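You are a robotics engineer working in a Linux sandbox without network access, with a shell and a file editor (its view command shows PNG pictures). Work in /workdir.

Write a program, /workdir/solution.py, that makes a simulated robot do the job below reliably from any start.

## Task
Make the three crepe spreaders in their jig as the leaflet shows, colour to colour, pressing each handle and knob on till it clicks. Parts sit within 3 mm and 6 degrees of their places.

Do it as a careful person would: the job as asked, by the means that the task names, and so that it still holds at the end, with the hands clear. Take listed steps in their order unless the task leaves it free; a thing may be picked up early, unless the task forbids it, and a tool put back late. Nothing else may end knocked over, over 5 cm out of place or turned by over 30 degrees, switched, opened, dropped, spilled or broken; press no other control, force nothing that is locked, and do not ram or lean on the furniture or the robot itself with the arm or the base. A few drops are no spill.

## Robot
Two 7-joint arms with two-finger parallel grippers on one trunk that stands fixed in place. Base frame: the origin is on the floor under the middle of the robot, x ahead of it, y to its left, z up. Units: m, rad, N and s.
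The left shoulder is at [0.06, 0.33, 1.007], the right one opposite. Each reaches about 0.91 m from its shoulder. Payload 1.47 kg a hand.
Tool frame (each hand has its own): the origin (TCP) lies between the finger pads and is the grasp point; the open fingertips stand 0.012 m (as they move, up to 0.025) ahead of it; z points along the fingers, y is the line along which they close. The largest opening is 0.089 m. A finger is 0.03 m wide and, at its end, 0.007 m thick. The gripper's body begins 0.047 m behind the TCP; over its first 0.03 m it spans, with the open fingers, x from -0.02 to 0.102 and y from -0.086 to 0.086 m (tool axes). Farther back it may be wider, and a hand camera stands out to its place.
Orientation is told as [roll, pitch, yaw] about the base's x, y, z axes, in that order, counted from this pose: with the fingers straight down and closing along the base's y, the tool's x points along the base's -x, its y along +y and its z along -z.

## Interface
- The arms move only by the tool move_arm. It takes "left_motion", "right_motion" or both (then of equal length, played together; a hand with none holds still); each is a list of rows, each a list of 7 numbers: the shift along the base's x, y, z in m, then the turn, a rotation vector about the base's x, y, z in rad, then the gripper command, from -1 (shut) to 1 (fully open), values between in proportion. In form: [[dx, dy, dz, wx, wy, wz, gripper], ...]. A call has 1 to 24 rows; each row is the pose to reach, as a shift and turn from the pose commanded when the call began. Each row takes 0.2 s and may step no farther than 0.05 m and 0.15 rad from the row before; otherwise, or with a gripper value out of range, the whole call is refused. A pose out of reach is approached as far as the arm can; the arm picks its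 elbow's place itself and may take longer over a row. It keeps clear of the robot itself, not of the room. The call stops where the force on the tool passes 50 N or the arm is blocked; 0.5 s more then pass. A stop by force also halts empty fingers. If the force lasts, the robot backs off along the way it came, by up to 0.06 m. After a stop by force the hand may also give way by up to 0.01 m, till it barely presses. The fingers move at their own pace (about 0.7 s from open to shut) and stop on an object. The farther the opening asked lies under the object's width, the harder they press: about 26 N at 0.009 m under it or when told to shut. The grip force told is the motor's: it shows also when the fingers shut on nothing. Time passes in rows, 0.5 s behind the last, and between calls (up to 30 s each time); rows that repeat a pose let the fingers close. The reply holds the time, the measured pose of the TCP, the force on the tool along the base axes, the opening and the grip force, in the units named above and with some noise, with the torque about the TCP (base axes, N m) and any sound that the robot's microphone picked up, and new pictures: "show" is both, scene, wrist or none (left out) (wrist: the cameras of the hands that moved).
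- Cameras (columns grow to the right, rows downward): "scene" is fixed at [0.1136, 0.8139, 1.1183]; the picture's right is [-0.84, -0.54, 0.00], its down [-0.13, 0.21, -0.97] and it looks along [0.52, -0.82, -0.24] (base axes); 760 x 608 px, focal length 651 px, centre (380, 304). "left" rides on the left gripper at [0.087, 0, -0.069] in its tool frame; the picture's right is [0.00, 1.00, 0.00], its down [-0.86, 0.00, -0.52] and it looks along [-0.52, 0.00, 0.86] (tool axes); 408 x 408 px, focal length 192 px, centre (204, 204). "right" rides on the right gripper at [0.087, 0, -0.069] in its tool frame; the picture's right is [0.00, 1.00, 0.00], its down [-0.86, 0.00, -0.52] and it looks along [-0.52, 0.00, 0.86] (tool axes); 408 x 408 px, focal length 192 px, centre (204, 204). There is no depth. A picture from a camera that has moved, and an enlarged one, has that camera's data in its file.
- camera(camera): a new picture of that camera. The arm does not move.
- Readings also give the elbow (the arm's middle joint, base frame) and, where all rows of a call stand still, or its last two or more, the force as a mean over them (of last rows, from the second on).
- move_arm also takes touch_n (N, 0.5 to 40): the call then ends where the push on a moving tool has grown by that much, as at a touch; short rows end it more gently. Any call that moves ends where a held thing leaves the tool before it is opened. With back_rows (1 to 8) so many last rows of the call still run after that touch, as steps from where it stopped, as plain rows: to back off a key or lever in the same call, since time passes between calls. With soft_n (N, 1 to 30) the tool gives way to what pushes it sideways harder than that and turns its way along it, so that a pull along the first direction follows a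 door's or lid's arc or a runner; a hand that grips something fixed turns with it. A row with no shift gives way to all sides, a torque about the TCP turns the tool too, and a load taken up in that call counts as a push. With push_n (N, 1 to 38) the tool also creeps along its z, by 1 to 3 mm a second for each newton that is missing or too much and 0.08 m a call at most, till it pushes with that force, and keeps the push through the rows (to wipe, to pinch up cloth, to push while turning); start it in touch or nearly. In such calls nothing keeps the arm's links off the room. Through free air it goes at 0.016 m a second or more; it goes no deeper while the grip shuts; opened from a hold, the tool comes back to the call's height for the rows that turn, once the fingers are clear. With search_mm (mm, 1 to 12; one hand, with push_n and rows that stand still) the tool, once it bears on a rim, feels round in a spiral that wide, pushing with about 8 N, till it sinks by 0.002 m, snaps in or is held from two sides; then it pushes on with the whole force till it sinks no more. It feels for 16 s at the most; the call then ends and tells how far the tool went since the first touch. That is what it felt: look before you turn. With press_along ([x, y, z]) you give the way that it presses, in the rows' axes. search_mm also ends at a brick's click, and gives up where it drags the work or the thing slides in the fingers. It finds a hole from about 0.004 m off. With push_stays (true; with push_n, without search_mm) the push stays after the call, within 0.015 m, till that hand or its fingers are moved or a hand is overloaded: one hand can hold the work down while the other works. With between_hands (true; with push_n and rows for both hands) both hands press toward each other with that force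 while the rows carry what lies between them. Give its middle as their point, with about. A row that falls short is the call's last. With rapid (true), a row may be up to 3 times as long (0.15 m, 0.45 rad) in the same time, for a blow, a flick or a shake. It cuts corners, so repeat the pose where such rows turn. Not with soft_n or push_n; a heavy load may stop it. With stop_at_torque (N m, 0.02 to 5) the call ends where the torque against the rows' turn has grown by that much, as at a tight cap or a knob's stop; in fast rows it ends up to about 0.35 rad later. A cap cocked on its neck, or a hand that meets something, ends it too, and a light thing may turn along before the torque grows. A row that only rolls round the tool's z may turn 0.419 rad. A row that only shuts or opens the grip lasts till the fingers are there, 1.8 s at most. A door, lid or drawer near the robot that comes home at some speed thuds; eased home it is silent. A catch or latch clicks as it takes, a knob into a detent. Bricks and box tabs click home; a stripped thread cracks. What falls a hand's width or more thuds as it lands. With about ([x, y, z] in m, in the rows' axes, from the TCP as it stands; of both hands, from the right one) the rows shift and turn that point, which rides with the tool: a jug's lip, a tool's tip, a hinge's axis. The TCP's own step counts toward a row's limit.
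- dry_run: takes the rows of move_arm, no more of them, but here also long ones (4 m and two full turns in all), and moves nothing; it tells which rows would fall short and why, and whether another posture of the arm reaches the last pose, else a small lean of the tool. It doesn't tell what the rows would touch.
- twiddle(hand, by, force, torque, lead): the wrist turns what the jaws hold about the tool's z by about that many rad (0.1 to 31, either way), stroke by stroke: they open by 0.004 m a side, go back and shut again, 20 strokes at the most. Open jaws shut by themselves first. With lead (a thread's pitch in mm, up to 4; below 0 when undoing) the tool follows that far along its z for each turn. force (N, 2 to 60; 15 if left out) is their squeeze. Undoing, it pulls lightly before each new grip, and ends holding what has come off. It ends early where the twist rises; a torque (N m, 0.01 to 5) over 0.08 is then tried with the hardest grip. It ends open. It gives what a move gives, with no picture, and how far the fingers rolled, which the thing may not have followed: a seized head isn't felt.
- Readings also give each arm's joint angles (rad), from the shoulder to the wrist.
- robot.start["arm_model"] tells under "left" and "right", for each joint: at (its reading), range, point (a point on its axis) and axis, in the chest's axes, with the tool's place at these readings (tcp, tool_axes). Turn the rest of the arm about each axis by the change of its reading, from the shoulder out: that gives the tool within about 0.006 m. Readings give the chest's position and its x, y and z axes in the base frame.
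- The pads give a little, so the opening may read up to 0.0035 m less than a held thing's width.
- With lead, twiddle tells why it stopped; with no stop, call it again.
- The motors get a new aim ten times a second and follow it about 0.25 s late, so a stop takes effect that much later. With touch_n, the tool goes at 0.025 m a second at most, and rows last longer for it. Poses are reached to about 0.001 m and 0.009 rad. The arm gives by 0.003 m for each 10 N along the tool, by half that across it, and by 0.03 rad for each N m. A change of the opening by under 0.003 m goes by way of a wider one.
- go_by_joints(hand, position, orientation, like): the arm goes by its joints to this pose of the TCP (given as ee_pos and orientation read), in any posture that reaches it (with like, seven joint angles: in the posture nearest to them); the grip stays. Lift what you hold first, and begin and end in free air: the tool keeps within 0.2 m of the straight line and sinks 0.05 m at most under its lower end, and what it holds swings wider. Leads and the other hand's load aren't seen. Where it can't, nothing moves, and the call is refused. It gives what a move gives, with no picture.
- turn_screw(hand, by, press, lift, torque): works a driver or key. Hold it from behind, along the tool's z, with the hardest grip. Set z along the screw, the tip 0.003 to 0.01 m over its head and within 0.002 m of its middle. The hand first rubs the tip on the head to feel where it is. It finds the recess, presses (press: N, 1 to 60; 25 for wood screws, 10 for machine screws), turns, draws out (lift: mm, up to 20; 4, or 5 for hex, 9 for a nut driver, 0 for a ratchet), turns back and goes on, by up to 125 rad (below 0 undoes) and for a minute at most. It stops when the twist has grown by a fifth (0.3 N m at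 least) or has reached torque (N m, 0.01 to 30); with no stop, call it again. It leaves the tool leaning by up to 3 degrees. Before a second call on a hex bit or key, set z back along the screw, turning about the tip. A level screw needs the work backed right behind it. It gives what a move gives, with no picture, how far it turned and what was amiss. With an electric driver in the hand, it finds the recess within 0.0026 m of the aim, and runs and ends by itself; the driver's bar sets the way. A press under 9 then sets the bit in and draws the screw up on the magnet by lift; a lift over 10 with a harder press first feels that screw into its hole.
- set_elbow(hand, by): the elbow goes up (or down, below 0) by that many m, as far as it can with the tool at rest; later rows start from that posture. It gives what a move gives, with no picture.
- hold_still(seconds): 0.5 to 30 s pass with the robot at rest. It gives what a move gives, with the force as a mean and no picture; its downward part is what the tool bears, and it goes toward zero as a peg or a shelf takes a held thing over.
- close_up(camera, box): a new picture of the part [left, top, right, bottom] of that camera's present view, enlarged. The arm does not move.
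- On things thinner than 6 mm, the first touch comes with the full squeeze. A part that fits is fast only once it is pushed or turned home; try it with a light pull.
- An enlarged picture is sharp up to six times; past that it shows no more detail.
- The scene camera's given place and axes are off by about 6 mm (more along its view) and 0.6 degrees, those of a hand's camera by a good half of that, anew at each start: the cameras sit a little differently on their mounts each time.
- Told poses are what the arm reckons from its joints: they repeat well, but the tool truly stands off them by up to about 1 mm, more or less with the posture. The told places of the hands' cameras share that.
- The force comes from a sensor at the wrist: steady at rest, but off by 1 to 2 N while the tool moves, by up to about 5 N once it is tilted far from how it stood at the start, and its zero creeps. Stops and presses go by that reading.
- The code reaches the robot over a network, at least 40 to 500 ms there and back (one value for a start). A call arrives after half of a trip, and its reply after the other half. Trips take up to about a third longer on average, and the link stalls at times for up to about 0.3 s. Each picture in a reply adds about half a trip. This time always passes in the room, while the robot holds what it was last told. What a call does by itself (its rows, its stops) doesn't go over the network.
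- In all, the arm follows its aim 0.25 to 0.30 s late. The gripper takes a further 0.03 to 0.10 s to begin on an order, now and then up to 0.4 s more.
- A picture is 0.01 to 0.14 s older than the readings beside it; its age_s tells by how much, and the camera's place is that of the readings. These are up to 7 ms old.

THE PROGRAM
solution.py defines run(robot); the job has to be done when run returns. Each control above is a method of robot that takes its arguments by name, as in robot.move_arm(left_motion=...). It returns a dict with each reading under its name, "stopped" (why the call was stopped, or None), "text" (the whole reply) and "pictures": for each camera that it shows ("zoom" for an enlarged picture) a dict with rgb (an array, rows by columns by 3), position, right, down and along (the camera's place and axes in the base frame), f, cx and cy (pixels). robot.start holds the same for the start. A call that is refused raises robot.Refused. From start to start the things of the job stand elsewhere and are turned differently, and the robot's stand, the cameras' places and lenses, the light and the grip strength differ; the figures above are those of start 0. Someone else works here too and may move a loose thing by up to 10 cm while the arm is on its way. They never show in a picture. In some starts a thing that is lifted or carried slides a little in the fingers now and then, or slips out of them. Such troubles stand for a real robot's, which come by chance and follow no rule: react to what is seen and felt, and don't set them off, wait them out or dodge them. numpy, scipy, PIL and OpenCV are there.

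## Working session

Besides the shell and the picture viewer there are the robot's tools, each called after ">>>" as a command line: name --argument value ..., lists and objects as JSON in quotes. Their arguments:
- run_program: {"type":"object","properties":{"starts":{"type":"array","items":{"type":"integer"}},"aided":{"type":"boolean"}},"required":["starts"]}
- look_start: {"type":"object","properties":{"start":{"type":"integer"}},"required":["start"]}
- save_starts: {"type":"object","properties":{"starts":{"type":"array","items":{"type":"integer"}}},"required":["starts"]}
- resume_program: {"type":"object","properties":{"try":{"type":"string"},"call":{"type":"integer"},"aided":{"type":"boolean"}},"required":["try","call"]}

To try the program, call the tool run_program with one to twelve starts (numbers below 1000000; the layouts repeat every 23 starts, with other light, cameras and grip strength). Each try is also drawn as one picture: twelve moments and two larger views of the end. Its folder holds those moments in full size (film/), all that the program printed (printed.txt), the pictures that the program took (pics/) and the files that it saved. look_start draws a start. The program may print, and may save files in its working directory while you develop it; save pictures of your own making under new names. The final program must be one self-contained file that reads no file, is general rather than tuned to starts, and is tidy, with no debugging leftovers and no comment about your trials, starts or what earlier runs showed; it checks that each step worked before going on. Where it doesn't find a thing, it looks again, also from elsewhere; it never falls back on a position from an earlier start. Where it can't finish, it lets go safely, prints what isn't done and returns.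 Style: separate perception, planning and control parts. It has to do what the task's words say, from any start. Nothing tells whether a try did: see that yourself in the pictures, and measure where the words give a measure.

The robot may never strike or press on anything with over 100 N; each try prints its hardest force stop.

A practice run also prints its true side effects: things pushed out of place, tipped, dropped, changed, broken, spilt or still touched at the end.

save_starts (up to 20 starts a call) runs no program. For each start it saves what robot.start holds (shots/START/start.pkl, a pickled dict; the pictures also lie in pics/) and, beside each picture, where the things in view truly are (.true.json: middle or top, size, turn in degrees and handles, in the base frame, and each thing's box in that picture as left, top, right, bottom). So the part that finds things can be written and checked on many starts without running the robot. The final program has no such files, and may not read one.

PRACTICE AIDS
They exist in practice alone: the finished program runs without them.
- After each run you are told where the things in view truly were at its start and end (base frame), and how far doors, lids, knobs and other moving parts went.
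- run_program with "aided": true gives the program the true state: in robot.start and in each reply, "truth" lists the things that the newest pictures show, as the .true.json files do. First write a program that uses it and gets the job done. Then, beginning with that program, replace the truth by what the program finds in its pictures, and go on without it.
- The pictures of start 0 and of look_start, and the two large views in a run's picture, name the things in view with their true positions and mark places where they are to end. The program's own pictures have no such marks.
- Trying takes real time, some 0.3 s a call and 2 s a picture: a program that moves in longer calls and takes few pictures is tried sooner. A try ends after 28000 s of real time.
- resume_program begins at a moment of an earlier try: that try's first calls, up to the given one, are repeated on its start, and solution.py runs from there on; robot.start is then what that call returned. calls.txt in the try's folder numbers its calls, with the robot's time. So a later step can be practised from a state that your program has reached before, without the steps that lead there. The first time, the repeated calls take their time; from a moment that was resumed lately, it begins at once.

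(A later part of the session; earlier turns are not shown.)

```bash
cd /workdir && cat src/f_job.py
```

```text
# ======================================================================================
# Control: the job
# ======================================================================================

ATTEMPTS = 15
KNOB_ZOOM = 0.03
PRESSES = (14, 22, 30)
# Where a knob feels for its peg, one place after another: ahead and aside of the aim.
PROBES = 0.001 * np.array([(0, 0), (2, 0), (-2, 0), (0, 2), (0, -2), (3, 2.5), (-3, -2.5), (3, -2.5), (-3, 2.5)])


class Job:
    def __init__(self, robot):
        self.robot, self.world = robot, World()
        self.hands = [Hand(robot, side) for side in ('left', 'right')]
        self.planner = Planner(self.world, self.hands)

    # ---- Getting about -----------------------------------------------------------------

    def room(self, hand):
        if hand.part is None:
            return Room(self.world, hand, hand.asked)
        return Room(self.world, hand, hand.opening, [hand.part], hand.part, hand.hold)

    def take_one_of(self, hand, routes):
        """Follows the first route that the robot finds in reach; tells whether it came to its end."""
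        for path, _ in islice(routes, 4):
            if hand.can_follow(list(path)):
                return hand.follow(path)
        return False

    def travel(self, hand, goal):
        return self.take_one_of(hand, self.room(hand).routes(hand.tool, hand.joints, goal))

    def rise(self, hand):
        """Brings a hand above all things: along a line, by its joints, or else feeling its way."""
        for attempt in range(6):
            if hand.tool[2, 3] > OVERHEAD - 0.03:
                return
            room = self.room(hand)
            if attempt or not self.take_one_of(hand, room.ways_up(hand.tool, hand.joints)):
                joints = room.swing_up(hand.joints)
                if joints is None or not hand.swing(joints):
                    hand.feel_to(shifted(hand.tool, 0.05 * Z - 0.01 * attempt * X), force=15)
        raise Setback(f'the {hand.side} hand has no way up')

    def go_home(self, hand):
        if hand.is_at(hand.home):
            return
        self.rise(hand)
        if not self.room(hand).can_swing(hand.joints, hand.home_joints):
            self.travel(hand, pose((0.5, hand.home[1, 3] - 0.1 * hand.outward, 1.12), hand.tool[:3, :3]))
        if not hand.swing(hand.home_joints, hand.home):
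            raise Setback(f'the {hand.side} hand has no way home')

    def swing(self, hand, tool, joints):
        """Brings a hand to a pose above all things, in the given posture, with the other one out of its way."""
        for other in self.hands:
            if other is not hand:
                self.go_home(other)
        self.rise(hand)
        if not self.room(hand).can_swing(hand.joints, joints):
            self.go_home(hand)
        if not hand.swing(joints, tool):
            raise Setback('the arm could not take its posture')

    def come_down(self, hand, approach, opening):
        try:
            self.swing(hand, approach.entry, approach.joints)
            hand.asked = opening
            if not hand.follow(approach.path):
                raise Setback('the way down was blocked')
        except Setback:
            hand.shunned.append(approach.path[-1])
            raise

    def face(self, point, distance, shown, hands=None):
        """Brings a camera to where it sees a point, unlike the views shown; gives its hand, or None."""
        options = [(cost + 0.4 * hand.is_at(hand.home), hand, tool) for hand in hands or self.hands
                   for cost, tool in self.planner.viewpoints(hand, point, distance, shown)]
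        for _, hand, tool in sorted(options, key=lambda option: option[0]):
            approach = Room(self.world, hand, FULL_OPENING).approach(tool, hand.easiest(tool[None])[0][0])
            if approach:
                with suppress(Setback):
                    self.come_down(hand, approach, FULL_OPENING)
                    return hand
        return None

    # ---- Finding things ----------------------------------------------------------------

    def first_views(self):
        """Views that need no sideways move, for as long as the walls aren't known."""
        for hand in self.hands:
            yield hand.view_in(self.robot.start)
        for hand in self.hands:
            yield hand.look()
        for lean, hand in product((-0.3 * Y, 0.3 * Y, 0.3 * X), self.hands):
            level = hand.tool
            hand.follow(straight(level, pose(level[:3, 3], turn(-lean * hand.outward) @ level[:3, :3])))
            yield hand.look()
            hand.follow(straight(hand.tool, level))

    def find_jig(self):
        jig = self.world.jig
        for view in self.first_views():
            found = find_upright(jig, [view], self.world)
            if found and found.count > 70:
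                jig.pose = found.pose
                return
        raise Setback("the jig wasn't found")

    def get_ready(self):
        """Finds the jig, brings the hands up, finds the other things and calibrates the cameras."""
        world = self.world
        self.find_jig()
        for hand in self.hands:
            hand.set_home(world)
            hand.follow(straight(hand.tool, shifted(hand.tool, Z * max(OVERHEAD + 0.03 - hand.tool[2, 3], 0.01))))
        for hand in self.hands:
            self.go_home(hand)
        views = self.overlook()
        for hand in self.hands[::-1]:
            shown = []
            for _ in range(5):
                if self.face(world.jig.pose[:3, 3] + 0.03 * Z, 0.25, shown, [hand]):
                    shown.append(hand.look())
            own = [view for view in views if view.lens is hand.lens]
            world.jig.pose = calibrate(hand.lens, shown + own, world.jig, world.boxes(without=[world.jig]))
            views += shown
        self.survey(views)
        for part in world.parts:
            if part.pose is None:
                with suppress(Lost):
                    self.find(part)
        world.place_stand()

    def overlook(self):
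        """Surveys the bench from above all things, till everything is found; gives the views."""
        world, views = self.world, []
        for aside, heading, tilt in ((0.28, -0.2, 0.8), (0.36, 0.15, 0.45), (0.12, 0.0, 0.6), (0.08, 0.3, 0.9)):
            for hand in self.hands:
                tool = pose((0.46, world.jig.pose[1, 3] + aside * hand.outward, OVERHEAD + 0.01),
                            attitude(heading * hand.outward, tilt))
                joints = hand.easiest(tool[None])[0][0]
                if self.room(hand).can_swing(hand.home_joints, joints):
                    with suppress(Setback):
                        self.swing(hand, tool, joints)
                        views.append(hand.look())
            self.survey(views)
            if all(thing.pose is not None for thing in (world.leaflet, *world.parts)):
                break
        return views

    def survey(self, views):
        """Updates the loose things from wide views."""
        world = self.world
        found = find_leaflet(views)
        world.leaflet.pose = world.leaflet.pose if found is None else found
        for part in (*world.handles.values(), *world.bars.values(), *world.knobs.values()):
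            found = part.pose is not None and find_again(part, views, world)
            found = found or find_upright(part, views, world)
            if found:
                part.pose = found.pose
            world.place_stand()

    def sight(self, part, point, distance, shown):
        """Looks for a part about a point from a new side; gives the sighting, or None."""
        hand = self.face(point, distance, shown)
        if hand is None:
            return None
        view = hand.look()
        shown.append(view)
        found = find_anyhow(part, view, self.world)
        if part.kind == 'knob' and found:
            view = hand.zoom(view, carry(found.pose, part.middle), KNOB_ZOOM)
            found = best_of([fit_turned_knob(part, found.pose, [view], self.world.boxes())])
        return found and Sighting(found.pose, view)

    def find(self, part):
        """Looks for a part, first where it was last seen and then all over the bench."""
        shown = []
        for point in self.planner.lookouts(part.last_seen):
            first = self.sight(part, point, 0.3, shown)
            for _ in range(3 if first else 0):
                second = self.sight(part, carry(first.pose, part.middle), 0.22, shown)
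                part.pose = second and fit_sightings(part, [first, second], self.world)
                if part.pose is not None:
                    return
                first = second or first
        raise Lost("it wasn't found")

    def lose(self, part):
        part.last_seen, part.pose, part.fitted = carry(part.pose, part.middle), None, False

    def missing(self, parts):
        """Those of the parts that no look from several sides shows in their places."""
        shown = []
        for _ in range(4):
            hand = parts and self.face(carry(self.world.seat(parts[0]), parts[0].middle) + 0.02 * Z, 0.26, shown)
            if hand:
                shown.append(hand.look())
                parts = [part for part in parts if not is_seated(part, shown[-1:], self.world)]
        return parts

    # ---- Handling a part ---------------------------------------------------------------

    def take(self, part, goals, any_way=False):
        """Grasps a part so that it can be brought to one of the goals; gives the hand, or None if no grasp does."""
        for _ in range(4):
            pick = self.planner.pick(part, goals, any_way)
            if pick is None:
                return None
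            hand, expected = pick.arm, part.pose
            self.come_down(hand, pick.approach, pick.opening)
            views = [hand.look()]
            found = find_again(part, views, self.world)
            if not found and is_upright(expected):
                found = find_upright(part, views, self.world)
            if not found:
                hand.shunned.append(hand.tool)
                self.lose(part)
                raise Setback("it isn't seen where it was")
            part.pose = min(found.pose @ spins(part), key=lambda at: np.linalg.norm(at - expected))
            if part.apart(expected, part.pose) < 0.012:
                self.grasp(hand, part, pick)
                return hand
        raise Setback('it kept moving')

    def grasp(self, hand, part, pick):
        """Goes the last stretch to a part, shuts the fingers on it and lifts it."""
        tool = part.pose @ pick.grip
        if not hand.feel_to(tool) and not hand.is_at(tool, 0.003):
            hand.shunned.append(tool)
            hand.feel_to(pick.approach.path[-1])
            self.lose(part)
            raise Setback('the fingers met something')
        hand.settle(tool)
        hand.set_opening(0)
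        hand.part, hand.hold = part, hold_of(part, inverse(part.pose) @ hand.tool)
        if not -0.004 < hand.opening - part.width < 0.007:
            hand.shunned.append(tool)
            self.release(hand)
            self.lose(part)
            raise Setback('the fingers missed it')
        hand.follow(straight(hand.tool, shifted(hand.tool, Z * LIFT), 0.012))
        self.check_hold(hand)

    def check_hold(self, hand):
        """Measures how the part lies in the fingers; gives the wide picture."""
        part = hand.part
        hand.check_load()
        views = [hand.look()]
        hand.check_load()
        if part.kind == 'knob':
            views.append(hand.zoom(views[0], carry(part.pose, part.middle), KNOB_ZOOM))
        found = find_held(part, views[-1:], hand.tool @ hand.hold, self.world.boxes(without=[part]))
        if found:
            part.pose, hand.hold = found.pose, inverse(hand.tool) @ found.pose
        elif part.kind != 'knob' or abs(hand.opening - part.width) > 0.004:
            raise Setback("it isn't seen in the fingers")
        return views[0]

    def bring(self, hand):
        """Carries the held part to where it overlooks its seat; gives the place and the picture."""
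        part = hand.part
        for _ in range(4):
            place = self.planner.place(hand, part, hand.hold, [self.world.seat(part)], hand.tool, hand.joints)
            if place is None:
                raise Setback("it can't be fitted as it is held")
            hold, arrived = hand.hold, self.travel(hand, place.watch)
            view = self.check_hold(hand)
            if not arrived:
                hand.shunned.append(place.watch)
            elif part.apart(hold, hand.hold) < 0.008:
                return place, view
        raise Setback("it couldn't be brought there")

    def check_base(self, hand, view):
        """Measures anew where the thing is that the held part goes on."""
        part, views = hand.part, [view]
        if part.kind != 'bar':
            views.append(hand.zoom(view, self.world.seat(part)[:3, 3], 0.025))
        found = find_base(part, views, self.world)
        if found:
            self.world.base_of(part).pose = found.pose

    def insert(self, hand):
        """Brings the held part over its seat and puts it in."""
        part, world = hand.part, self.world
        for attempt in range(3):
            place, view = self.bring(hand)
            self.check_base(hand, view)

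            def over(height, spin=place.spin):
                return shifted(world.seat(part) @ spin @ inverse(hand.hold), Z * height)

            hover, hold = ENTRY[part.kind] + 0.005, hand.hold
            arrived = hand.feel_to(over(hover))
            self.check_hold(hand)
            if arrived and part.apart(hold, hand.hold) < 0.004:
                hand.settle(over(hover))
                if self.lower(hand, over(0), attempt):
                    return
            hand.feel_to(shifted(hand.tool, Z * max(over(hover + 0.012)[2, 3] - hand.tool[2, 3], 0.01)), force=15)
            self.check_hold(hand)
        hand.shunned.append(place.watch)
        raise Jammed("it didn't go in")

    def lower(self, hand, seated, attempt):
        """Lowers a bar into its cradles, or presses a handle or knob on; tells whether it is home."""
        part, hand.clicked = hand.part, False
        if part.kind == 'bar':
            hand.feel_down(hand.above(seated) + 0.004, force=5, step=0.0025)
            if hand.above(seated) > 0.003:
                hand.feel_round(9, 3)
            return hand.above(seated) < 0.003
        if part.kind == 'handle':
            hand.feel_round(14, 4 + attempt)
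        else:
            self.feel_for_peg(hand, seated)
        for force in PRESSES:
            if not hand.clicked and -0.004 < hand.above(seated) < 0.0065:
                hand.feel_down(max(hand.above(seated), 0) + 0.002 + force / 2000, force, step=0.002)
        part.clicked = hand.clicked
        return part.clicked

    def feel_for_peg(self, hand, seated):
        """Sets the held knob down lightly at one place after another, till it slips over the peg."""
        ahead = unit(np.cross(Z, seated[:3, 1]))
        for k, (along, aside) in enumerate(PROBES):
            if k:
                clear = shifted(seated, Z * (PEG + 0.003) + ahead * along + np.cross(Z, ahead) * aside)
                hand.follow([shifted(hand.tool, Z * (clear[2, 3] - hand.tool[2, 3]))] * 2 + [clear])
            hand.feel_down(hand.above(seated) - 0.001, force=5, step=0.0015)
            if hand.clicked or hand.above(seated) < 0.0065:
                return

    def release(self, hand):
        """Opens the fingers and draws the hand away from the part."""
        part = hand.part
        part.pose = hand.tool @ hand.hold
        hand.part = None
        for spare in (0.02, 0.008):
            opening = max(hand.opening, part.width) + spare
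            room = Room(self.world, hand, opening, [part])
            if room.of_hand([hand.tool])[0] > 0:
                break
        hand.set_opening(opening)
        paths = [straight(hand.tool, shifted(hand.tool, way * WATCH_DISTANCE), 0.012) for way in ways_out(hand.tool)]
        least = min(room.of_hand([hand.tool])[0], 0) - 0.002
        hand.follow(next((path for path in paths if room.follow(path, hand.joints, least) is not None), paths[0]))

    def set_down(self, hand):
        """Leaves the held part on a free spot of the table, in the handiest attitude that its hold allows."""
        part = hand.part
        for goals in self.planner.rests(part, hand.tool @ hand.hold):
            place = self.planner.place(hand, part, hand.hold, goals, hand.tool, hand.joints)
            if place and self.travel(hand, place.watch):
                resting = place.goal @ place.spin @ inverse(hand.hold)
                hand.feel_to(shifted(resting, Z * 0.012))
                hand.feel_down(hand.above(resting) + 0.003, force=4, step=0.002)
                break
            hand.check_load()
        else:
            hand.feel_down(hand.tool[2, 3] - TABLE, force=4, step=0.005)
        self.release(hand)
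        self.lose(part)

    def rearrange(self, part):
        """Moves a part that can't go to its seat from where it lies, turning it over as far as one grasp can."""
        for goals in self.planner.rests(part, part.pose):
            hand = self.take(part, goals, any_way=True)
            if hand:
                return self.set_down(hand)
        if part.kind == 'knob':
            # In a tight place a knob is taken as a ball, from whichever side has room.
            part.pose = part.turned(part.pose, np.eye(3))
            hand = self.take(part, next(self.planner.rests(part, part.pose)), any_way=True)
            if hand:
                return self.set_down(hand)
        self.lose(part)
        raise Setback('no grasp was found')

    # ---- The steps ---------------------------------------------------------------------

    def fit_part(self, part):
        """Takes a part a step nearer to being fitted: all the way, unless it has to be turned over first."""
        world = self.world
        if part.pose is None:
            self.find(part)
        if part.kind != 'bar' or part.apart(part.pose, world.seat(part)) > 0.003:
            hand = self.take(part, [world.seat(part)])
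            if hand is None:
                return self.rearrange(part)
            self.insert(hand)
            self.release(hand)
            if not part.clicked and not is_seated(part, [hand.look()], world) and self.missing([part]):
                self.lose(part)
                raise Setback("it isn't seen in its place")
        part.pose, part.fitted = world.seat(part), True

    def free_hands(self):
        """Puts down what a hand still holds after a setback, and notes what has slipped out as lost."""
        for hand in self.hands:
            part = hand.part
            if part is not None:
                try:
                    hand.check_load()
                    self.set_down(hand)
                except Setback:
                    self.release(hand)
                    self.lose(part)

    def assemble(self):
        """Fits the parts step by step as the leaflet shows; a step is begun only when the one before is whole."""
        world = self.world
        tries = dict.fromkeys(world.parts, 0)
        while True:
            waiting = [part for part in world.parts if not part.fitted]
            ready = [part for part in waiting if part.kind == waiting[0].kind and tries[part] < ATTEMPTS]
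            if not ready:
                return
            part = min(ready, key=lambda part: tries[part] // 5)
            tries[part] += 1
            try:
                self.fit_part(part)
            except Setback as setback:
                print(f'{part}: {setback}')
                tries[part] += ATTEMPTS // 3 * isinstance(setback, Lost)
                self.free_hands()
                if isinstance(setback, Jammed) and part.kind == 'handle' and self.missing([world.base_of(part)]):
                    self.lose(world.base_of(part))

    def run(self):
        """Does the job; gives the parts that aren't seen fitted at the end."""
        parts = self.world.parts
        try:
            self.get_ready()
            self.assemble()
            # A knob hides its handle, and can't be in its place without it.
            for part in self.missing([part for part in parts[::-1] if part.fitted and part.kind != 'handle']):
                part.fitted = False
            for hand in self.hands:
                self.go_home(hand)
        except Setback as setback:
            print(setback)
        return [part for part in parts if not part.fitted]


def run(robot):
    undone = Job(robot).run()
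    print('Not done: ' + ', '.join(map(str, undone)) if undone else 'All three spreaders are made.')
```

```bash
cd /workdir && cat src/a_head.py src/e_hand.py
```

```text
"""Assemble three crepe spreaders in their jig: first the bars, then the handles, then the knobs.

Parts of the program:
  shapes      what the things look like and how much room they take
  perception  finds the things in the hand cameras' pictures and fits their outlines
  planning    chooses grasps and clear paths with a model of the arms
  control     moves the hands, and checks every step by sight, force and sound

Poses are 4 x 4 matrices in the base frame. Units: m, rad, N.
"""
import re
from collections import namedtuple
from contextlib import suppress
from itertools import islice, product

import cv2
import numpy as np
from scipy.optimize import least_squares
from scipy.spatial.transform import Rotation

# ======================================================================================
# Geometry
# ======================================================================================

X, Y, Z = np.eye(3)


def turn(vector):
    """Rotation matrix of a rotation vector."""
    return cv2.Rodrigues(np.asarray(vector, float))[0]


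def turn_vector(matrix):
    return Rotation.from_matrix(matrix).as_rotvec()


def pose(position=(0, 0, 0), rotation=None):
    result = np.eye(4)
    result[:3, 3] = position
    if rotation is not None:
        result[:3, :3] = rotation
    return result


def inverse(frame):
    return pose(-frame[:3, 3] @ frame[:3, :3], frame[:3, :3].T)


def carry(frame, points):
    """Points given in a frame, told in that frame's parent."""
    return np.asarray(points) @ frame[:3, :3].T + frame[:3, 3]


def shifted(frame, shift):
    return pose(frame[:3, 3] + shift, frame[:3, :3])


def unit(vectors):
    return vectors / (np.linalg.norm(vectors, axis=-1, keepdims=True) + 1e-12)


def wrap(angle):
    return (angle + np.pi) % (2 * np.pi) - np.pi


def heading_of(vector):
    return np.arctan2(vector[1], vector[0])


def angle_between(a, b):
    return float(np.arccos(np.clip(unit(a) @ unit(b), -1, 1)))


def is_upright(frame):
    return angle_between(frame[:3, 2], Z) < 0.3


def ramp(value, low, high):
    return np.clip((value - low) / (high - low), 0, 1)


class Boxes:
    """A set of turned boxes, each a frame and three half sizes."""

    def __init__(self, boxes):
        boxes = list(boxes)
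        frames = np.array([frame for frame, _ in boxes]).reshape(-1, 4, 4)
        self.half = np.array([half for _, half in boxes]).reshape(-1, 3)
        self.axes = frames[:, :3, :3].transpose(1, 0, 2).reshape(3, -1)
        self.offset = np.einsum('bi,bij->bj', frames[:, :3, 3], frames[:, :3, :3])

    def local(self, points):
        return (points @ self.axes).reshape(len(points), -1, 3) - self.offset

    def distance(self, points):
        """Signed distance of each point from the nearest box."""
        if not len(self.half):
            return np.ones(len(points))
        over = np.abs(self.local(points)) - self.half
        outside = np.sqrt(np.square(np.maximum(over, 0)).sum(-1))
        return (outside + np.minimum(over.max(-1), 0)).min(1)

    def hide(self, eye, points):
        """Whether a box lies between the eye and each point."""
        if not len(self.half) or not len(points):
            return np.zeros(len(points), bool)
        start = self.local(eye[None])
        way = self.local(points + 0.002 * unit(eye - points)) - start + 1e-12
        a, b = (-self.half - start) / way, (self.half - start) / way
        enter, leave = np.minimum(a, b).max(-1), np.maximum(a, b).min(-1)
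        return ((enter < leave) & (enter < 1) & (leave > 0)).any(1)


def box(low, high):
    low, high = np.minimum(low, high), np.maximum(low, high)
    return pose((low + high) / 2), (high - low) / 2


def placed(frame, boxes):
    return [(frame @ inner, half) for inner, half in boxes]


# ======================================================================================
# Control: one hand
# ======================================================================================

FINGERS_DOWN = np.diag([-1.0, 1.0, -1.0])
TOUCH = 6


class Setback(Exception):
    """A step didn't work out."""


class Lost(Setback):
    """A part is nowhere to be seen."""


class Jammed(Setback):
    """A part didn't go into its seat."""


class Hand(Arm):
    """An arm with its gripper and its camera."""

    def __init__(self, robot, side):
        super().__init__(robot.start, side)
        self.robot, self.lens = robot, Lens()
        self.asked = FULL_OPENING
        self.part = self.hold = None
        self.lag = np.zeros(3)
        self.clicked = False
        self.read(robot.start)

    def read(self, reply):
        angles = reply[f'{self.side}_orientation']
        self.tool = pose(reply[f'{self.side}_ee_pos'], Rotation.from_euler('xyz', angles).as_matrix() @ FINGERS_DOWN)
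        self.joints = np.array(reply[f'{self.side}_joint angles'])
        self.opening = reply[f'{self.side}_width']
        self.force = np.array(reply[f'{self.side}_ft_force'])
        self.clicked |= bool(re.search('heard.*(snap|click)', reply['text']))
        return reply

    def rows(self, path):
        grip = float(np.clip(2 * self.asked / FULL_OPENING - 1, -1, 1))
        return {f'{self.side}_motion': [
            [*(tool[:3, 3] - self.tool[:3, 3]).tolist(), *turn_vector(tool[:3, :3] @ self.tool[:3, :3].T).tolist(), grip]
            for tool in path]}

    def is_at(self, tool, distance=0.012):
        return (np.linalg.norm(tool[:3, 3] - self.tool[:3, 3]) < distance
                and np.linalg.norm(turn_vector(tool[:3, :3] @ self.tool[:3, :3].T)) < 0.04)

    def can_follow(self, path):
        return 'fall short' not in self.robot.dry_run(**self.rows(path[::-(len(path) // -23)][:23] + path[-1:]))['text']

    def follow(self, path, **options):
        """Moves through the poses; tells whether it came to the last one unstopped."""
        for first in range(0, len(path), 24):
            piece = path[first:first + 24]
            stopped = self.read(self.robot.move_arm(**self.rows(piece), **options))['stopped']
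            self.lag = np.zeros(3) if stopped else self.tool[:3, 3] - piece[-1][:3, 3]
            if stopped or not self.is_at(piece[-1]):
                return False
        return True

    def feel_to(self, tool, force=TOUCH, step=0.005):
        """Moves slowly in a line, and stops at a touch."""
        return self.follow(straight(self.tool, tool, step), touch_n=force)

    def settle(self, tool):
        """Corrects what a move has left over."""
        for _ in range(2):
            if self.is_at(tool) and not self.is_at(tool, 0.0012):
                self.follow([tool])

    def feel_round(self, force, millimetres):
        """Presses down, feeling round on a rim till the held part sinks in."""
        self.read(self.robot.move_arm(**self.rows([self.tool] * 3), push_n=force, search_mm=millimetres,
                                      press_along=[0, 0, -1]))

    def feel_down(self, depth, force, step):
        """Goes down till it meets the force, and takes back what went into pressing."""
        self.feel_to(shifted(self.tool, -Z * depth), force, step)
        if np.linalg.norm(self.lag) > 0.001:
            self.follow([shifted(self.tool, self.lag)])

    def swing(self, joints, tool=None, splits=2):
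        """Goes by the joints to a posture in free air, in halves where the robot refuses the whole way."""
        tool = self.forward(joints[None])[0][0] if tool is None else tool
        angles = Rotation.from_matrix(tool[:3, :3] @ FINGERS_DOWN).as_euler('xyz')
        try:
            reply = self.read(self.robot.go_by_joints(hand=self.side, position=tool[:3, 3].tolist(),
                                                      orientation=angles.tolist(), like=joints.tolist()))
        except self.robot.Refused:
            return (splits > 0 and self.swing((self.joints + joints) / 2, None, splits - 1)
                    and self.swing(joints, tool, splits - 1))
        return self.is_at(tool) and not reply['stopped']

    def set_opening(self, opening):
        self.asked = opening
        self.follow([self.tool] * 2)

    def check_load(self):
        """Notes where the held part is now, and makes sure that it is still between the fingers."""
        self.part.pose = self.tool @ self.hold
        if self.opening < 0.003:
            raise Setback('it slipped out')

    def above(self, tool):
        """How far the loaded hand stands above a pose."""
        self.check_load()
        return self.tool[2, 3] - tool[2, 3]

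    def look(self):
        return self.view_in(self.read(self.robot.move_arm(**self.rows([self.tool]), show='wrist')))

    def view_in(self, reply):
        return View(reply['pictures'][self.side], self.lens, self.tool, self.opening)

    def zoom(self, view, point, radius):
        """An enlarged picture of a place in the present view."""
        pixel, depth = view.project(point)
        half = int(np.clip(radius * view.focal / depth, 34, 150))
        left, top = np.clip(pixel - half, 0, view.size - 2 * half).astype(int).tolist()
        reply = self.robot.close_up(camera=self.side, box=[left, top, left + 2 * half, top + 2 * half])
        return View(reply['pictures']['zoom'], self.lens, self.tool, self.opening)
```

```bash
cd /workdir && cat src/d_plan.py
```

```text
# ======================================================================================
# Planning
# ======================================================================================

Style = namedtuple('Style', 'grip opening cost')
Approach = namedtuple('Approach', 'entry joints path')
Pick = namedtuple('Pick', 'arm grip opening approach')
Place = namedtuple('Place', 'goal spin watch')

EASY_POSTURE = np.array([0, 0.7, 0, 2.0, 0, 0.0, 0])
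OVERHEAD = 1.06
LOOK_LEVEL = TABLE + 0.035
WATCH_DISTANCE = 0.065
LIFT = 0.04
# How deep a part goes into its seat, and from where (above, before, aside) the seat may be looked at.
ENTRY = {'bar': CRADLE_TOP - BOARD, 'handle': TENON, 'knob': PEG}
SEAT_WATCH = {'bar': [(0.042, 0, 0)], 'handle': [(0.052, 0.025, 0)],
              'knob': [(0.028, 0.05, 0), (0.028, 0.04, 0.04), (0.028, 0.04, -0.04)]}


def attitude(heading, tilt):
    """A tool's rotation: the fingers lean from straight down toward a heading, the camera on top."""
    return turn(Z * heading) @ turn(-Y * tilt) @ np.diag([1.0, -1.0, -1.0])


def home_of(world, outward):
    """Where a hand waits: high up, to its own side, and clear of the wall."""
    y = max(0.42 * outward, world.bench()[0][1] + 0.17)
    return pose((0.47, y, 1.08), attitude(0.2 * outward, 0.4))


def balls_at(frames, balls):
    """Balls that ride on each of many frames."""
    centres = np.einsum('nij,kj->nki', frames[:, :3, :3], balls[:, :3]) + frames[:, None, :3, 3]
    return np.concatenate([centres, np.broadcast_to(balls[:, 3:], centres.shape[:2] + (1,))], -1)


def unlikeness(tools, other):
    """How much each tool pose differs from another; a radian counts as much as 0.15 m."""
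    return (np.linalg.norm(turn_vector(tools[:, :3, :3] @ other[:3, :3].T), axis=1)
            + np.linalg.norm(tools[:, :3, 3] - other[:3, 3], axis=1) / 0.15)


def straight(start, goal, step=0.025, long_way=False):
    """Poses along a line, after the start; the turn is split into one about the vertical and a lean."""
    quaternion = Rotation.from_matrix(goal[:3, :3] @ start[:3, :3].T).as_quat()
    twist = wrap(2 * np.arctan2(quaternion[2], quaternion[3]))
    lean = turn_vector(turn(-Z * twist) @ goal[:3, :3] @ start[:3, :3].T)
    if long_way:
        twist -= np.copysign(2 * np.pi, twist)
    shift = goal[:3, 3] - start[:3, 3]
    count = int(max(np.linalg.norm(shift) / step, np.hypot(twist, np.linalg.norm(lean)) / (4 * step))) + 1
    return [pose(start[:3, 3] + share * shift, turn(Z * share * twist) @ turn(share * lean) @ start[:3, :3])
            for share in np.arange(1, count + 1) / count]


def detours(start, goal):
    """Paths between two poses, the short and low ones first."""
    low, high = sorted((start[2, 3], goal[2, 3]))
    lines = [([], [])]
    for height, front in product((low, high, high + 0.03, high + 0.08, high + 0.15, high + 0.24), (9, 0.53, 0.44)):
        sides = []
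        for end in (start, goal):
            raised = shifted(end, Z * max(height - end[2, 3], 0))
            drawn = shifted(raised, X * min(front - end[0, 3], 0))
            sides.append([raised, drawn, shifted(drawn, Z * (height - drawn[2, 3]))])
        if height < 1.2 and (front > 1 or max(start[0, 3], goal[0, 3]) > front):
            lines.append((sides[0], sides[1][::-1]))

    def effort(line):
        points = np.array([corner[:3, 3] for corner in (start, *line[0], *line[1], goal)])
        return np.linalg.norm(np.diff(points, axis=0), axis=1) @ (points[1:, 2] + points[:-1, 2] - 2 * TABLE + 0.1)

    far_round = angle_between(start[:3, 1], goal[:3, 1]) > 1.6
    for long_way, (out, back) in product((False, True)[:1 + far_round], sorted(lines, key=effort)):
        corners, path = [start, *out, *back, goal], []
        for k, (a, b) in enumerate(zip(corners, corners[1:])):
            if not np.allclose(a, b, atol=1e-4):
                path += straight(a, b, long_way=long_way and k == len(out)) + [b]
        yield np.array(path or [goal])


class Arm:
    """The joints of one arm, as the robot describes them, and the state they are in."""

    def __init__(self, start, side):
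        model = start['arm_model'][side]
        chest = pose(start['chest position'], np.array(start['chest axes']).T)
        self.side, self.outward = side, 1 if side == 'left' else -1
        self.zero, self.limits = np.array(model['at']), np.array(model['range'])
        self.points = carry(chest, model['point'])
        self.axes = unit(np.array(model['axis']) @ chest[:3, :3].T)
        self.skews = np.cross(np.eye(3), self.axes[:, None])
        self.zero_tool = chest @ pose(model['tcp'], np.array(model['tool_axes']).T)
        self.tool, self.joints = self.zero_tool, self.zero
        self.home = self.home_joints = None
        self.shunned = []

    def set_home(self, world):
        self.home = home_of(world, self.outward)
        self.home_joints = self.easiest(self.home[None])[0][0]

    def forward(self, joints):
        """Tool poses, and the points and directions of the joints' axes, for many postures."""
        angles = (joints - self.zero)[..., None, None]
        turns = np.eye(3) + np.sin(angles) * self.skews + (1 - np.cos(angles)) * (self.skews @ self.skews)
        frames = np.tile(np.eye(4), (len(joints), 7, 1, 1))
        frames[..., :3, :3] = turns
        frames[..., :3, 3] = self.points - np.einsum('nkij,kj->nki', turns, self.points)
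        for k in range(1, 7):
            frames[:, k] = frames[:, k - 1] @ frames[:, k]
        points = np.einsum('nkij,kj->nki', frames[..., :3, :3], self.points) + frames[..., :3, 3]
        return frames[:, 6] @ self.zero_tool, points, np.einsum('nkij,kj->nki', frames[..., :3, :3], self.axes)

    def solve(self, tools, joints, steps, relax=0.0):
        """The postures nearest to the given ones that reach the tool poses, and which of them do.

        With relax, the spare freedom of the arm is used to bring its rolling joints toward zero.
        """
        for _ in range(steps):
            now, points, axes = self.forward(joints)
            turns = turn_vector(tools[:, :3, :3] @ now[:, :3, :3].transpose(0, 2, 1))
            error = np.hstack([tools[:, :3, 3] - now[:, :3, 3], 0.3 * turns])
            reached = np.linalg.norm(error, axis=1) < 0.001
            if reached.all() and not relax:
                break
            columns = np.concatenate([np.cross(axes, now[:, None, :3, 3] - points), 0.3 * axes], -1)
            wish = -relax * joints * (0.3, 0, 1, 0, 0.6, 0, 0.4)
            square = columns.transpose(0, 2, 1) @ columns + 1e-4 * np.eye(6)
            rest = error - np.einsum('nk,nki->ni', wish, columns)
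            step = wish + (columns @ np.linalg.solve(square, rest[..., None]))[..., 0]
            step /= np.maximum(np.abs(step).max(1, keepdims=True) / 0.3, 1)
            joints = np.clip(joints + step, *self.limits.T)
        return joints, reached

    def easiest(self, tools):
        """An easy posture for each tool pose, and which poses are in reach."""
        joints, _ = self.solve(tools, np.tile(EASY_POSTURE, (len(tools), 1)), 22, relax=0.4)
        return self.solve(tools, joints, 6)

    def slack(self, joints):
        """How far each posture is from a joint's limit or a stretched elbow."""
        to_limits = np.minimum(joints - self.limits[:, 0], self.limits[:, 1] - joints)
        return np.minimum(to_limits.min(-1), joints[..., 3] - 0.55)

    def track(self, path, joints):
        """The postures that the arm takes along a path, or None if it can't follow."""
        postures, least = [], min(0.05, self.slack(joints) - 0.02)
        for tool in path:
            (joints,), (reached,) = self.solve(tool[None], joints[None], 6)
            if not reached or self.slack(joints) < least:
                return None
            postures.append(joints)
        return np.array(postures)

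    def balls(self, joints):
        """Balls that fill the arm from the elbow to the wrist, with a margin, for many postures."""
        _, points, axes = self.forward(joints)
        elbow, wrist = points[:, 3], points[:, 4]
        bend = wrist + axes[:, 4] * np.sum((elbow - wrist) * axes[:, 4], 1, keepdims=True)
        corner = points[:, 6] + axes[:, 6] * np.sum((wrist - points[:, 6]) * axes[:, 6], 1, keepdims=True)
        balls = [(corner, 0.06), (wrist + 0.025 * axes[:, 5], 0.068), (wrist - 0.025 * axes[:, 5], 0.068),
                 *((wrist + share * (bend - wrist), 0.08) for share in (0.2, 0.4, 0.6, 0.8)),
                 (bend, 0.07), (elbow, 0.095)]
        return np.stack([np.column_stack([centre, np.full(len(joints), radius)]) for centre, radius in balls], 1)


class Room:
    """Tells how much room an arm has, with its fingers at some opening and perhaps a part in them."""

    def __init__(self, world, arm, opening, without=(), part=None, hold=None):
        self.arm = arm
        # A held part may slide in the fingers, so it is given a wider berth where there is one.
        self.berths = (0.025,) if part is None else (0.042, 0.025)
        fingers, body = gripper_balls(opening)
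        self.hand = np.vstack([fingers + (0, 0, 0, 0.001), body + (0, 0, 0, 0.005)])
        if part is not None:
            self.hand = np.vstack([self.hand, balls_at(hold[None], part.shape.balls)[0]])
        idle = -arm.outward
        other_arm = box((0, home_of(world, idle)[1, 3] - 0.1 * idle, 1.06), (0.55, 0.6 * idle, 1.6))
        self.things = Boxes(world.boxes(without) + world.walls() + [other_arm])
        self.trunk = Boxes([box((-0.3, -0.4, 0), (0.13, 0.4, 1.07))])

    def gaps(self, balls, trunk=True):
        """For each set of balls, the least gap to the things and to the table."""
        centres, radii = balls[..., :3].reshape(-1, 3), balls[..., 3]
        away = np.concatenate([self.things.distance(centres[k:k + 5000]) for k in range(0, len(centres), 5000)])
        if trunk:
            away = np.minimum(away, self.trunk.distance(centres))
        return (away.reshape(radii.shape) - radii).min(1), (balls[..., 2] - radii).min(1) - TABLE

    def of_hand(self, tools):
        return np.minimum(*self.gaps(balls_at(np.asarray(tools), self.hand)))

    def of_arm(self, postures):
        balls = self.arm.balls(postures)
        return np.minimum.reduce([*self.gaps(balls[:, :3]), *self.gaps(balls[:, 3:], trunk=False)])

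    def over_table(self, tools):
        """Which tool poses keep the hand off the table, with the fingers level or pointing down."""
        lowest = tools[:, 2, 3] + (tools[:, 2, :3] @ self.hand[:, :3].T - self.hand[:, 3]).min(1)
        return (tools[:, 2, 2] < 0.15) & (lowest > TABLE)

    def crowding(self, tools):
        """A cost for each tool pose that grows as the hand nears things; infinite where it touches."""
        cost, possible = np.full(len(tools), np.inf), np.flatnonzero(self.over_table(tools))
        if len(possible):
            gap, height = self.gaps(balls_at(tools[possible], self.hand))
            tight = 1.5 * ramp(-gap, -0.012, 0) ** 2 + 1.5 * ramp(-np.minimum(gap, height), -0.002, 0)
            cost[possible] = np.where(gap > 0, tight, np.inf)
        return cost

    def strain(self, tools, cost):
        """Adds to finite costs how awkward each tool pose is for the arm."""
        cost, possible = cost.copy(), np.flatnonzero(np.isfinite(cost))
        if len(possible):
            joints, reached = self.arm.easiest(tools[possible])
            slack, room = self.arm.slack(joints), self.of_arm(joints)
            awkward = (2 * ramp(-slack, -0.5, 0) ** 2 + ramp(-room, -0.03, 0)
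                       + 0.04 * np.square(joints[:, ::2]).sum(1))
            cost[possible] += np.where(reached & (slack > 0.08) & (room > 0), awkward, np.inf)
        for tool in self.arm.shunned:
            cost += 3 * ramp(-unlikeness(tools, tool), -0.9, 0)
        return cost

    def can_swing(self, start, end):
        """Whether the way is clear when all joints go evenly from one posture to another."""
        postures = np.linspace(start, end, 25)
        gaps = np.minimum(self.of_hand(self.arm.forward(postures)[0]) - 0.015, self.of_arm(postures))
        return gaps.min() > min(0, gaps[0] - 0.003)

    def follow(self, path, joints, need=0.0):
        """The posture at the end of a path, or None if the path is blocked or out of reach."""
        if np.any(self.of_hand(path) < need):
            return None
        postures = self.arm.track(path, joints)
        if postures is None or self.of_arm(postures).min() < min(0, self.of_arm(joints[None])[0] - 0.003):
            return None
        return postures[-1]

    def routes(self, start, joints, goal):
        """Clear paths to a goal, each with the posture at its end."""
        first, last = self.of_hand([start, goal])
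        for berth, path in product(self.berths, detours(start, goal)):
            from_start, from_goal = (np.linalg.norm(path[:, :2, 3] - end[:2, 3], axis=1) for end in (start, goal))
            need = np.minimum(np.minimum(first + 0.2 * from_start, last + 0.2 * from_goal), berth) - 0.004
            end = self.follow(path, joints, need)
            if end is not None:
                yield path, end

    def ways_up(self, start, joints):
        """Clear paths to above all things, where the arm may change its posture freely."""
        for near, far in ((0.42, 0.7), (0.5, 0.6), (0.5, 0.5)):
            goal = start.copy()
            goal[0, 3], goal[2, 3] = np.clip(start[0, 3], near, far), max(start[2, 3], OVERHEAD)
            if self.arm.solve(goal[None], joints[None], 15)[1][0]:
                yield from islice(self.routes(start, joints, goal), 1)

    def swing_up(self, joints):
        """A posture above all things to which the arm can go by its joints, or None."""
        postures = np.array([joints + share * (self.arm.home_joints - joints) + np.eye(7)[1] * lift
                             for share, lift in product((0, 0.2, 0.4, 0.7, 1), np.arange(-0.9, 0.91, 0.15))])
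        postures = postures[(self.arm.forward(postures)[0][:, 2, 3] > OVERHEAD) & (self.arm.slack(postures) > -0.1)]
        nearest_first = postures[np.argsort(np.linalg.norm(postures - joints, axis=1))]
        return next((posture for posture in nearest_first if self.can_swing(joints, posture)), None)

    def approach(self, goal, joints):
        """How to come down to a goal from above so as to be there in the given posture, or None."""
        for path, entry_joints in self.ways_up(goal, joints):
            if self.can_swing(self.arm.home_joints, entry_joints):
                return Approach(path[-1], entry_joints, np.array([*path[-2::-1], goal, goal]))
        return None


# ---- Grasps --------------------------------------------------------------------------

def spins(part):
    """The turns that leave a part looking the same."""
    return headings(2 if part.kind == 'bar' else 24, np.eye(4))


def hold_of(part, grip):
    """A part's pose in the tool frame once the fingers are shut: the pads turn a bar's faces flat to them."""
    hold = inverse(grip)
    if part.kind != 'bar':
        return hold
    face = max((side * hold[:3, k] for k in (1, 2) for side in (-1, 1)), key=lambda normal: normal[1])
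    return part.turned(hold, turn(unit(np.cross(face, Y)) * angle_between(face, Y)) @ hold[:3, :3])


def styles(part, any_way):
    """Ways to hold a part, the best first: the tool's pose in the part's frame, the opening before, and a cost.

    With any_way, also those that only serve to turn a fallen part over.
    """
    rolls = [(np.eye(4), 0)]
    if part.kind == 'bar':
        spots = [(part.middle + X * x, 25 * abs(x)) for x in (0, -0.02, 0.02)]
        tilts, best, depths = (0, 0.2, 0.35, 0.5, 0.65, 0.8, 0.95), 0.5, (0.007, 0.0045, 0.002, -0.001)
        rolls = [(part.turned(roll, roll[:3, :3] @ turn(X * lean)), 14 * abs(lean))
                 for roll in part.rolls()[:4 if any_way else 1] for lean in (0, -0.2, 0.2, -0.4, 0.4)]
    elif part.kind == 'handle':
        spots = [(Z * (HANDLE_LENGTH[part.colour] / 2 + z), 20 * abs(z - 0.005)) for z in (0.005, -0.012, 0.025, 0.045)]
        tilts, best, depths = (1.0, 1.15, 1.3, 1.45, 1.57), 1.25, (0.017, 0.008, 0.0045, 0.0025)
        tilts = np.outer((-1, 1), np.linspace(0.7, 2.44, 7)).ravel() if any_way else tilts
    else:
        spots = [(part.middle, 0)]
        tilts, best, depths = (0.05, 0.25, 0.45, 0.65, 0.85, 1.05, 1.25, 1.4, 1.55), 0.75, (0.011, 0.009, 0.006, 0.003)
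        tilts = np.arange(-3.1, 3.2, 0.2) if any_way else tilts
        best = best if is_upright(part.pose) else 1.35
    found, frames = [], part.pose @ spins(part)
    squat = part.kind == 'bar' or (part.kind == 'knob' and is_upright(part.pose))
    for (spot, off_centre), tilt, (roll, askew), (rank, depth), (spare, tight) in product(
            spots, tilts, rolls, enumerate(depths), ((0.02, 0), (0.008, 1.2))):
        # A leaning hand holds a squat part with the lower half of its pads, to keep them off the table.
        raised = 0.008 * np.clip(2 * np.sin(tilt), -1, 1) * squat
        for lift in (0, -0.006, 0.006) if any_way and part.kind == 'knob' else (raised,):
            grip = roll @ pose(spot, attitude(0, tilt)) @ pose((lift, 0, depth - fingertip(part.width)))
            steepest = (frames @ grip)[:, 2, 2].min()
            awkward = 1 + steepest if any_way else abs(tilt - best)
            if steepest < 0.15:
                found.append(Style(grip, part.width + spare, off_centre + askew + awkward + 0.35 * rank + tight))
    return sorted(found, key=lambda style: style.cost)


def ways_out(tool):
    """Directions in which an open hand can come to a part or leave it, the better ones first."""
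    back = -tool[:3, 2]
    if abs(tool[2, 1]) > 0.15:
        return (back,)
    return (Z, back) if back[2] > 0.6 else (back, unit(back + Z), Z)


def seat_watches(part, tool, goal):
    """From where a hand that holds a part may look at a goal, given the hand's pose when the part is there.

    Those come first whose camera is to one side of the bar, so that a handle stands out against the board.
    """
    ahead = unit(np.cross(Z, tool[:3, 1]))
    watches = [shifted(tool, Z * above - ahead * before + np.cross(Z, ahead) * aside)
               for above, before, aside in SEAT_WATCH[part.kind]]
    return sorted(watches, key=lambda watch: -min(abs(carry(watch, CAMERA_MOUNT)[1] - goal[1, 3]), 0.03))


class Planner:
    def __init__(self, world, arms):
        self.world, self.arms = world, arms

    def costs(self, arm, part, frames, choices):
        """For each style and each pose of a part: the cost of having the hand there, open and shut."""
        tools = np.array([frames @ style.grip for style in choices])
        shut = Room(self.world, arm, part.width, [part])
        cost = np.zeros(tools.shape[:2])
        for opening in {style.opening for style in choices}:
            rows = np.array([style.opening == opening for style in choices])
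            crowding = Room(self.world, arm, opening, [part]).crowding(tools[rows].reshape(-1, 4, 4))
            cost[rows] = crowding.reshape(-1, len(frames))
        tools = tools.reshape(-1, 4, 4)
        return shut.strain(tools, np.where(shut.over_table(tools), cost.ravel(), np.inf)).reshape(cost.shape)

    def pick(self, part, goals, any_way=False):
        """The best way to take a part so that it can be brought to one of the goals, or None."""
        turns, choices = spins(part), styles(part, any_way)
        frames = (np.array(goals)[:, None] @ turns).reshape(-1, 4, 4)
        for tier in [choices[:14]] + [choices[k:k + 56] for k in range(14, len(choices), 56)]:
            options = []
            for arm in self.arms if tier else ():
                taking = self.costs(arm, part, part.pose @ turns, tier)
                usable = np.flatnonzero(np.isfinite(taking).any(1))
                if len(usable):
                    held = [tier[k]._replace(grip=inverse(hold_of(part, tier[k].grip))) for k in usable]
                    leaving = self.costs(arm, part, frames, held).min(1)
                    options += [(tier[k].cost + taking[k, s] + last, arm, tier[k], turns[s])
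                                for k, last in zip(usable, leaving) for s in np.argsort(taking[k])[:4]]
            options = sorted((option for option in options if np.isfinite(option[0])), key=lambda option: option[0])
            for _, arm, style, spin in options[:4] + options[4::5][:8]:
                pick = self.rehearse(arm, part, spin @ style.grip, style.opening, goals)
                if pick:
                    return pick
        return None

    def rehearse(self, arm, part, grip, opening, goals):
        """Goes through a whole transfer in thought; gives the pick if all of it works."""
        tool = part.pose @ grip
        joints, lifted = arm.easiest(tool[None])[0][0], shifted(tool, Z * LIFT)
        beside = Room(self.world, arm, opening, [part])
        lifted_joints = beside.follow(straight(tool, lifted, 0.01), joints)
        if lifted_joints is None or not self.place(arm, part, hold_of(part, grip), goals, lifted, lifted_joints):
            return None
        for way in ways_out(tool):
            watch = shifted(tool, way * WATCH_DISTANCE)
            watch_joints = beside.follow(straight(tool, watch, 0.01), joints)
            if watch_joints is not None:
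                approach = Room(self.world, arm, opening).approach(watch, watch_joints)
                if approach:
                    return Pick(arm, grip, opening, approach)
        return None

    def place(self, arm, part, hold, goals, start, joints):
        """The best way to bring a held part to one of the goals and leave it there, or None."""
        options = list(product(goals, spins(part)))
        tools = np.array([goal @ spin @ inverse(hold) for goal, spin in options])
        released = Room(self.world, arm, part.width + 0.008, [part])
        loaded = Room(self.world, arm, part.width, [part], part, hold)
        swing = np.linalg.norm(turn_vector(tools[:, :3, :3] @ start[:3, :3].T), axis=1)
        travel = np.linalg.norm(tools[:, :3, 3] - start[:3, 3], axis=1)
        cost = released.strain(tools, released.crowding(tools) + 0.25 * swing + travel)
        for k in np.argsort(cost)[:min(4, np.isfinite(cost).sum())]:
            for watch in seat_watches(part, tools[k], options[k][0]):
                above = shifted(tools[k], Z * (watch[2, 3] - tools[k][2, 3]))
                for _, end in islice(loaded.routes(start, joints, watch), 1):
                    if released.follow(straight(watch, above) + straight(above, tools[k], 0.01), end) is not None:
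                        return Place(*options[k], watch)
        return None

    def viewpoints(self, arm, point, distance, shown):
        """Tool poses from which an arm's camera sees a point: easy and near ones, and unlike the views shown."""
        sight = unit(np.array([-0.38, 0, 0.925]))
        bearing = heading_of(point - arm.points[0])
        choices = list(product(np.arange(-1.8, 1.81, 0.3), (0.15, 0.4, 0.65, 0.9, 1.15), (0, 0.06, 0.12)))
        rotations = np.array([attitude(bearing + aside, tilt) for aside, tilt, _ in choices])
        farther = np.array(choices)[:, 2]
        eyes = point - (distance + farther)[:, None] * (rotations @ sight)
        tools = np.array([pose(eye - rotation @ CAMERA_MOUNT, rotation) for eye, rotation in zip(eyes, rotations)])
        room = Room(self.world, arm, FULL_OPENING)
        cost = np.where(room.of_hand(tools) > 0.025, 12 * farther, np.inf)
        for aside in 0.01 * spokes(4):
            cost += Boxes(self.world.boxes()).hide(point + aside, eyes)
        for view in shown:
            cost += 3 * ramp(-unlikeness(tools, view.tool), -1.8, 0) ** 2
        cost = room.strain(tools, cost)
        return [(cost[k], tools[k]) for k in np.argsort(cost)[:6] if np.isfinite(cost[k])]

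    def free_spots(self, part, near):
        """A few points of the table with room around them for a part, close to a point."""
        low, high = self.world.bench()
        spots = np.array([(x, y, TABLE) for x in np.arange(low[0] + 0.17, high[0] - 0.36, 0.03)
                          for y in np.arange(low[1] + 0.25, high[1] - 0.15, 0.03)])
        room = Boxes(self.world.boxes(without=[part])).distance(spots + 0.01 * Z) - part.shape.boxes[0][1].max()
        cost = np.linalg.norm(spots - near, axis=1) + 6 * np.maximum(0.07 - room, 0)
        chosen = []
        for _ in range(4):
            chosen.append(spots[cost.argmin()])
            cost[np.linalg.norm(spots - chosen[-1], axis=1) < 0.1] = np.inf
        return chosen

    def rests(self, part, at):
        """Lists of poses in which a part that is now at a pose can be left on the table.

        The handiest attitude comes first and the present one last. A bar that can't be laid the right
        way up is left on an edge, past its balance, so that it tips on by a quarter turn.
        """
        all_round, lying = np.arange(8) * np.pi / 4, (turn(Y * np.pi / 2), (-0.7, 0, 0.7), 0)
        attitudes = {
            'bar': [(np.eye(3), all_round[:4], 0), (turn(X * 0.66), all_round, 0.007), (turn(X * 2.16), all_round, 0.007)],
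            'handle': [lying],
            'knob': [(np.eye(3), [0], 0), lying] if is_upright(at) else [lying]}[part.kind]
        spots = self.free_spots(part, at[:3, 3])
        for rotation, angles, above in attitudes + [(at[:3, :3], all_round, 0)]:
            yield [pose(spot, turn(Z * angle)) @ part.lying(rotation, above) for spot in spots for angle in angles]

    def lookouts(self, near):
        """Points of the bench to look at for a lost thing, the likeliest first."""
        low, high = self.world.bench()
        points = [np.array([x, y, LOOK_LEVEL]) for x in np.linspace(low[0] + 0.16, high[0] - 0.2, 3)
                  for y in np.linspace(low[1] + 0.18, high[1] - 0.18, 4)]
        return [np.array([*near[:2], LOOK_LEVEL])] * 3 + sorted(points, key=lambda point: np.linalg.norm(point - near))
```

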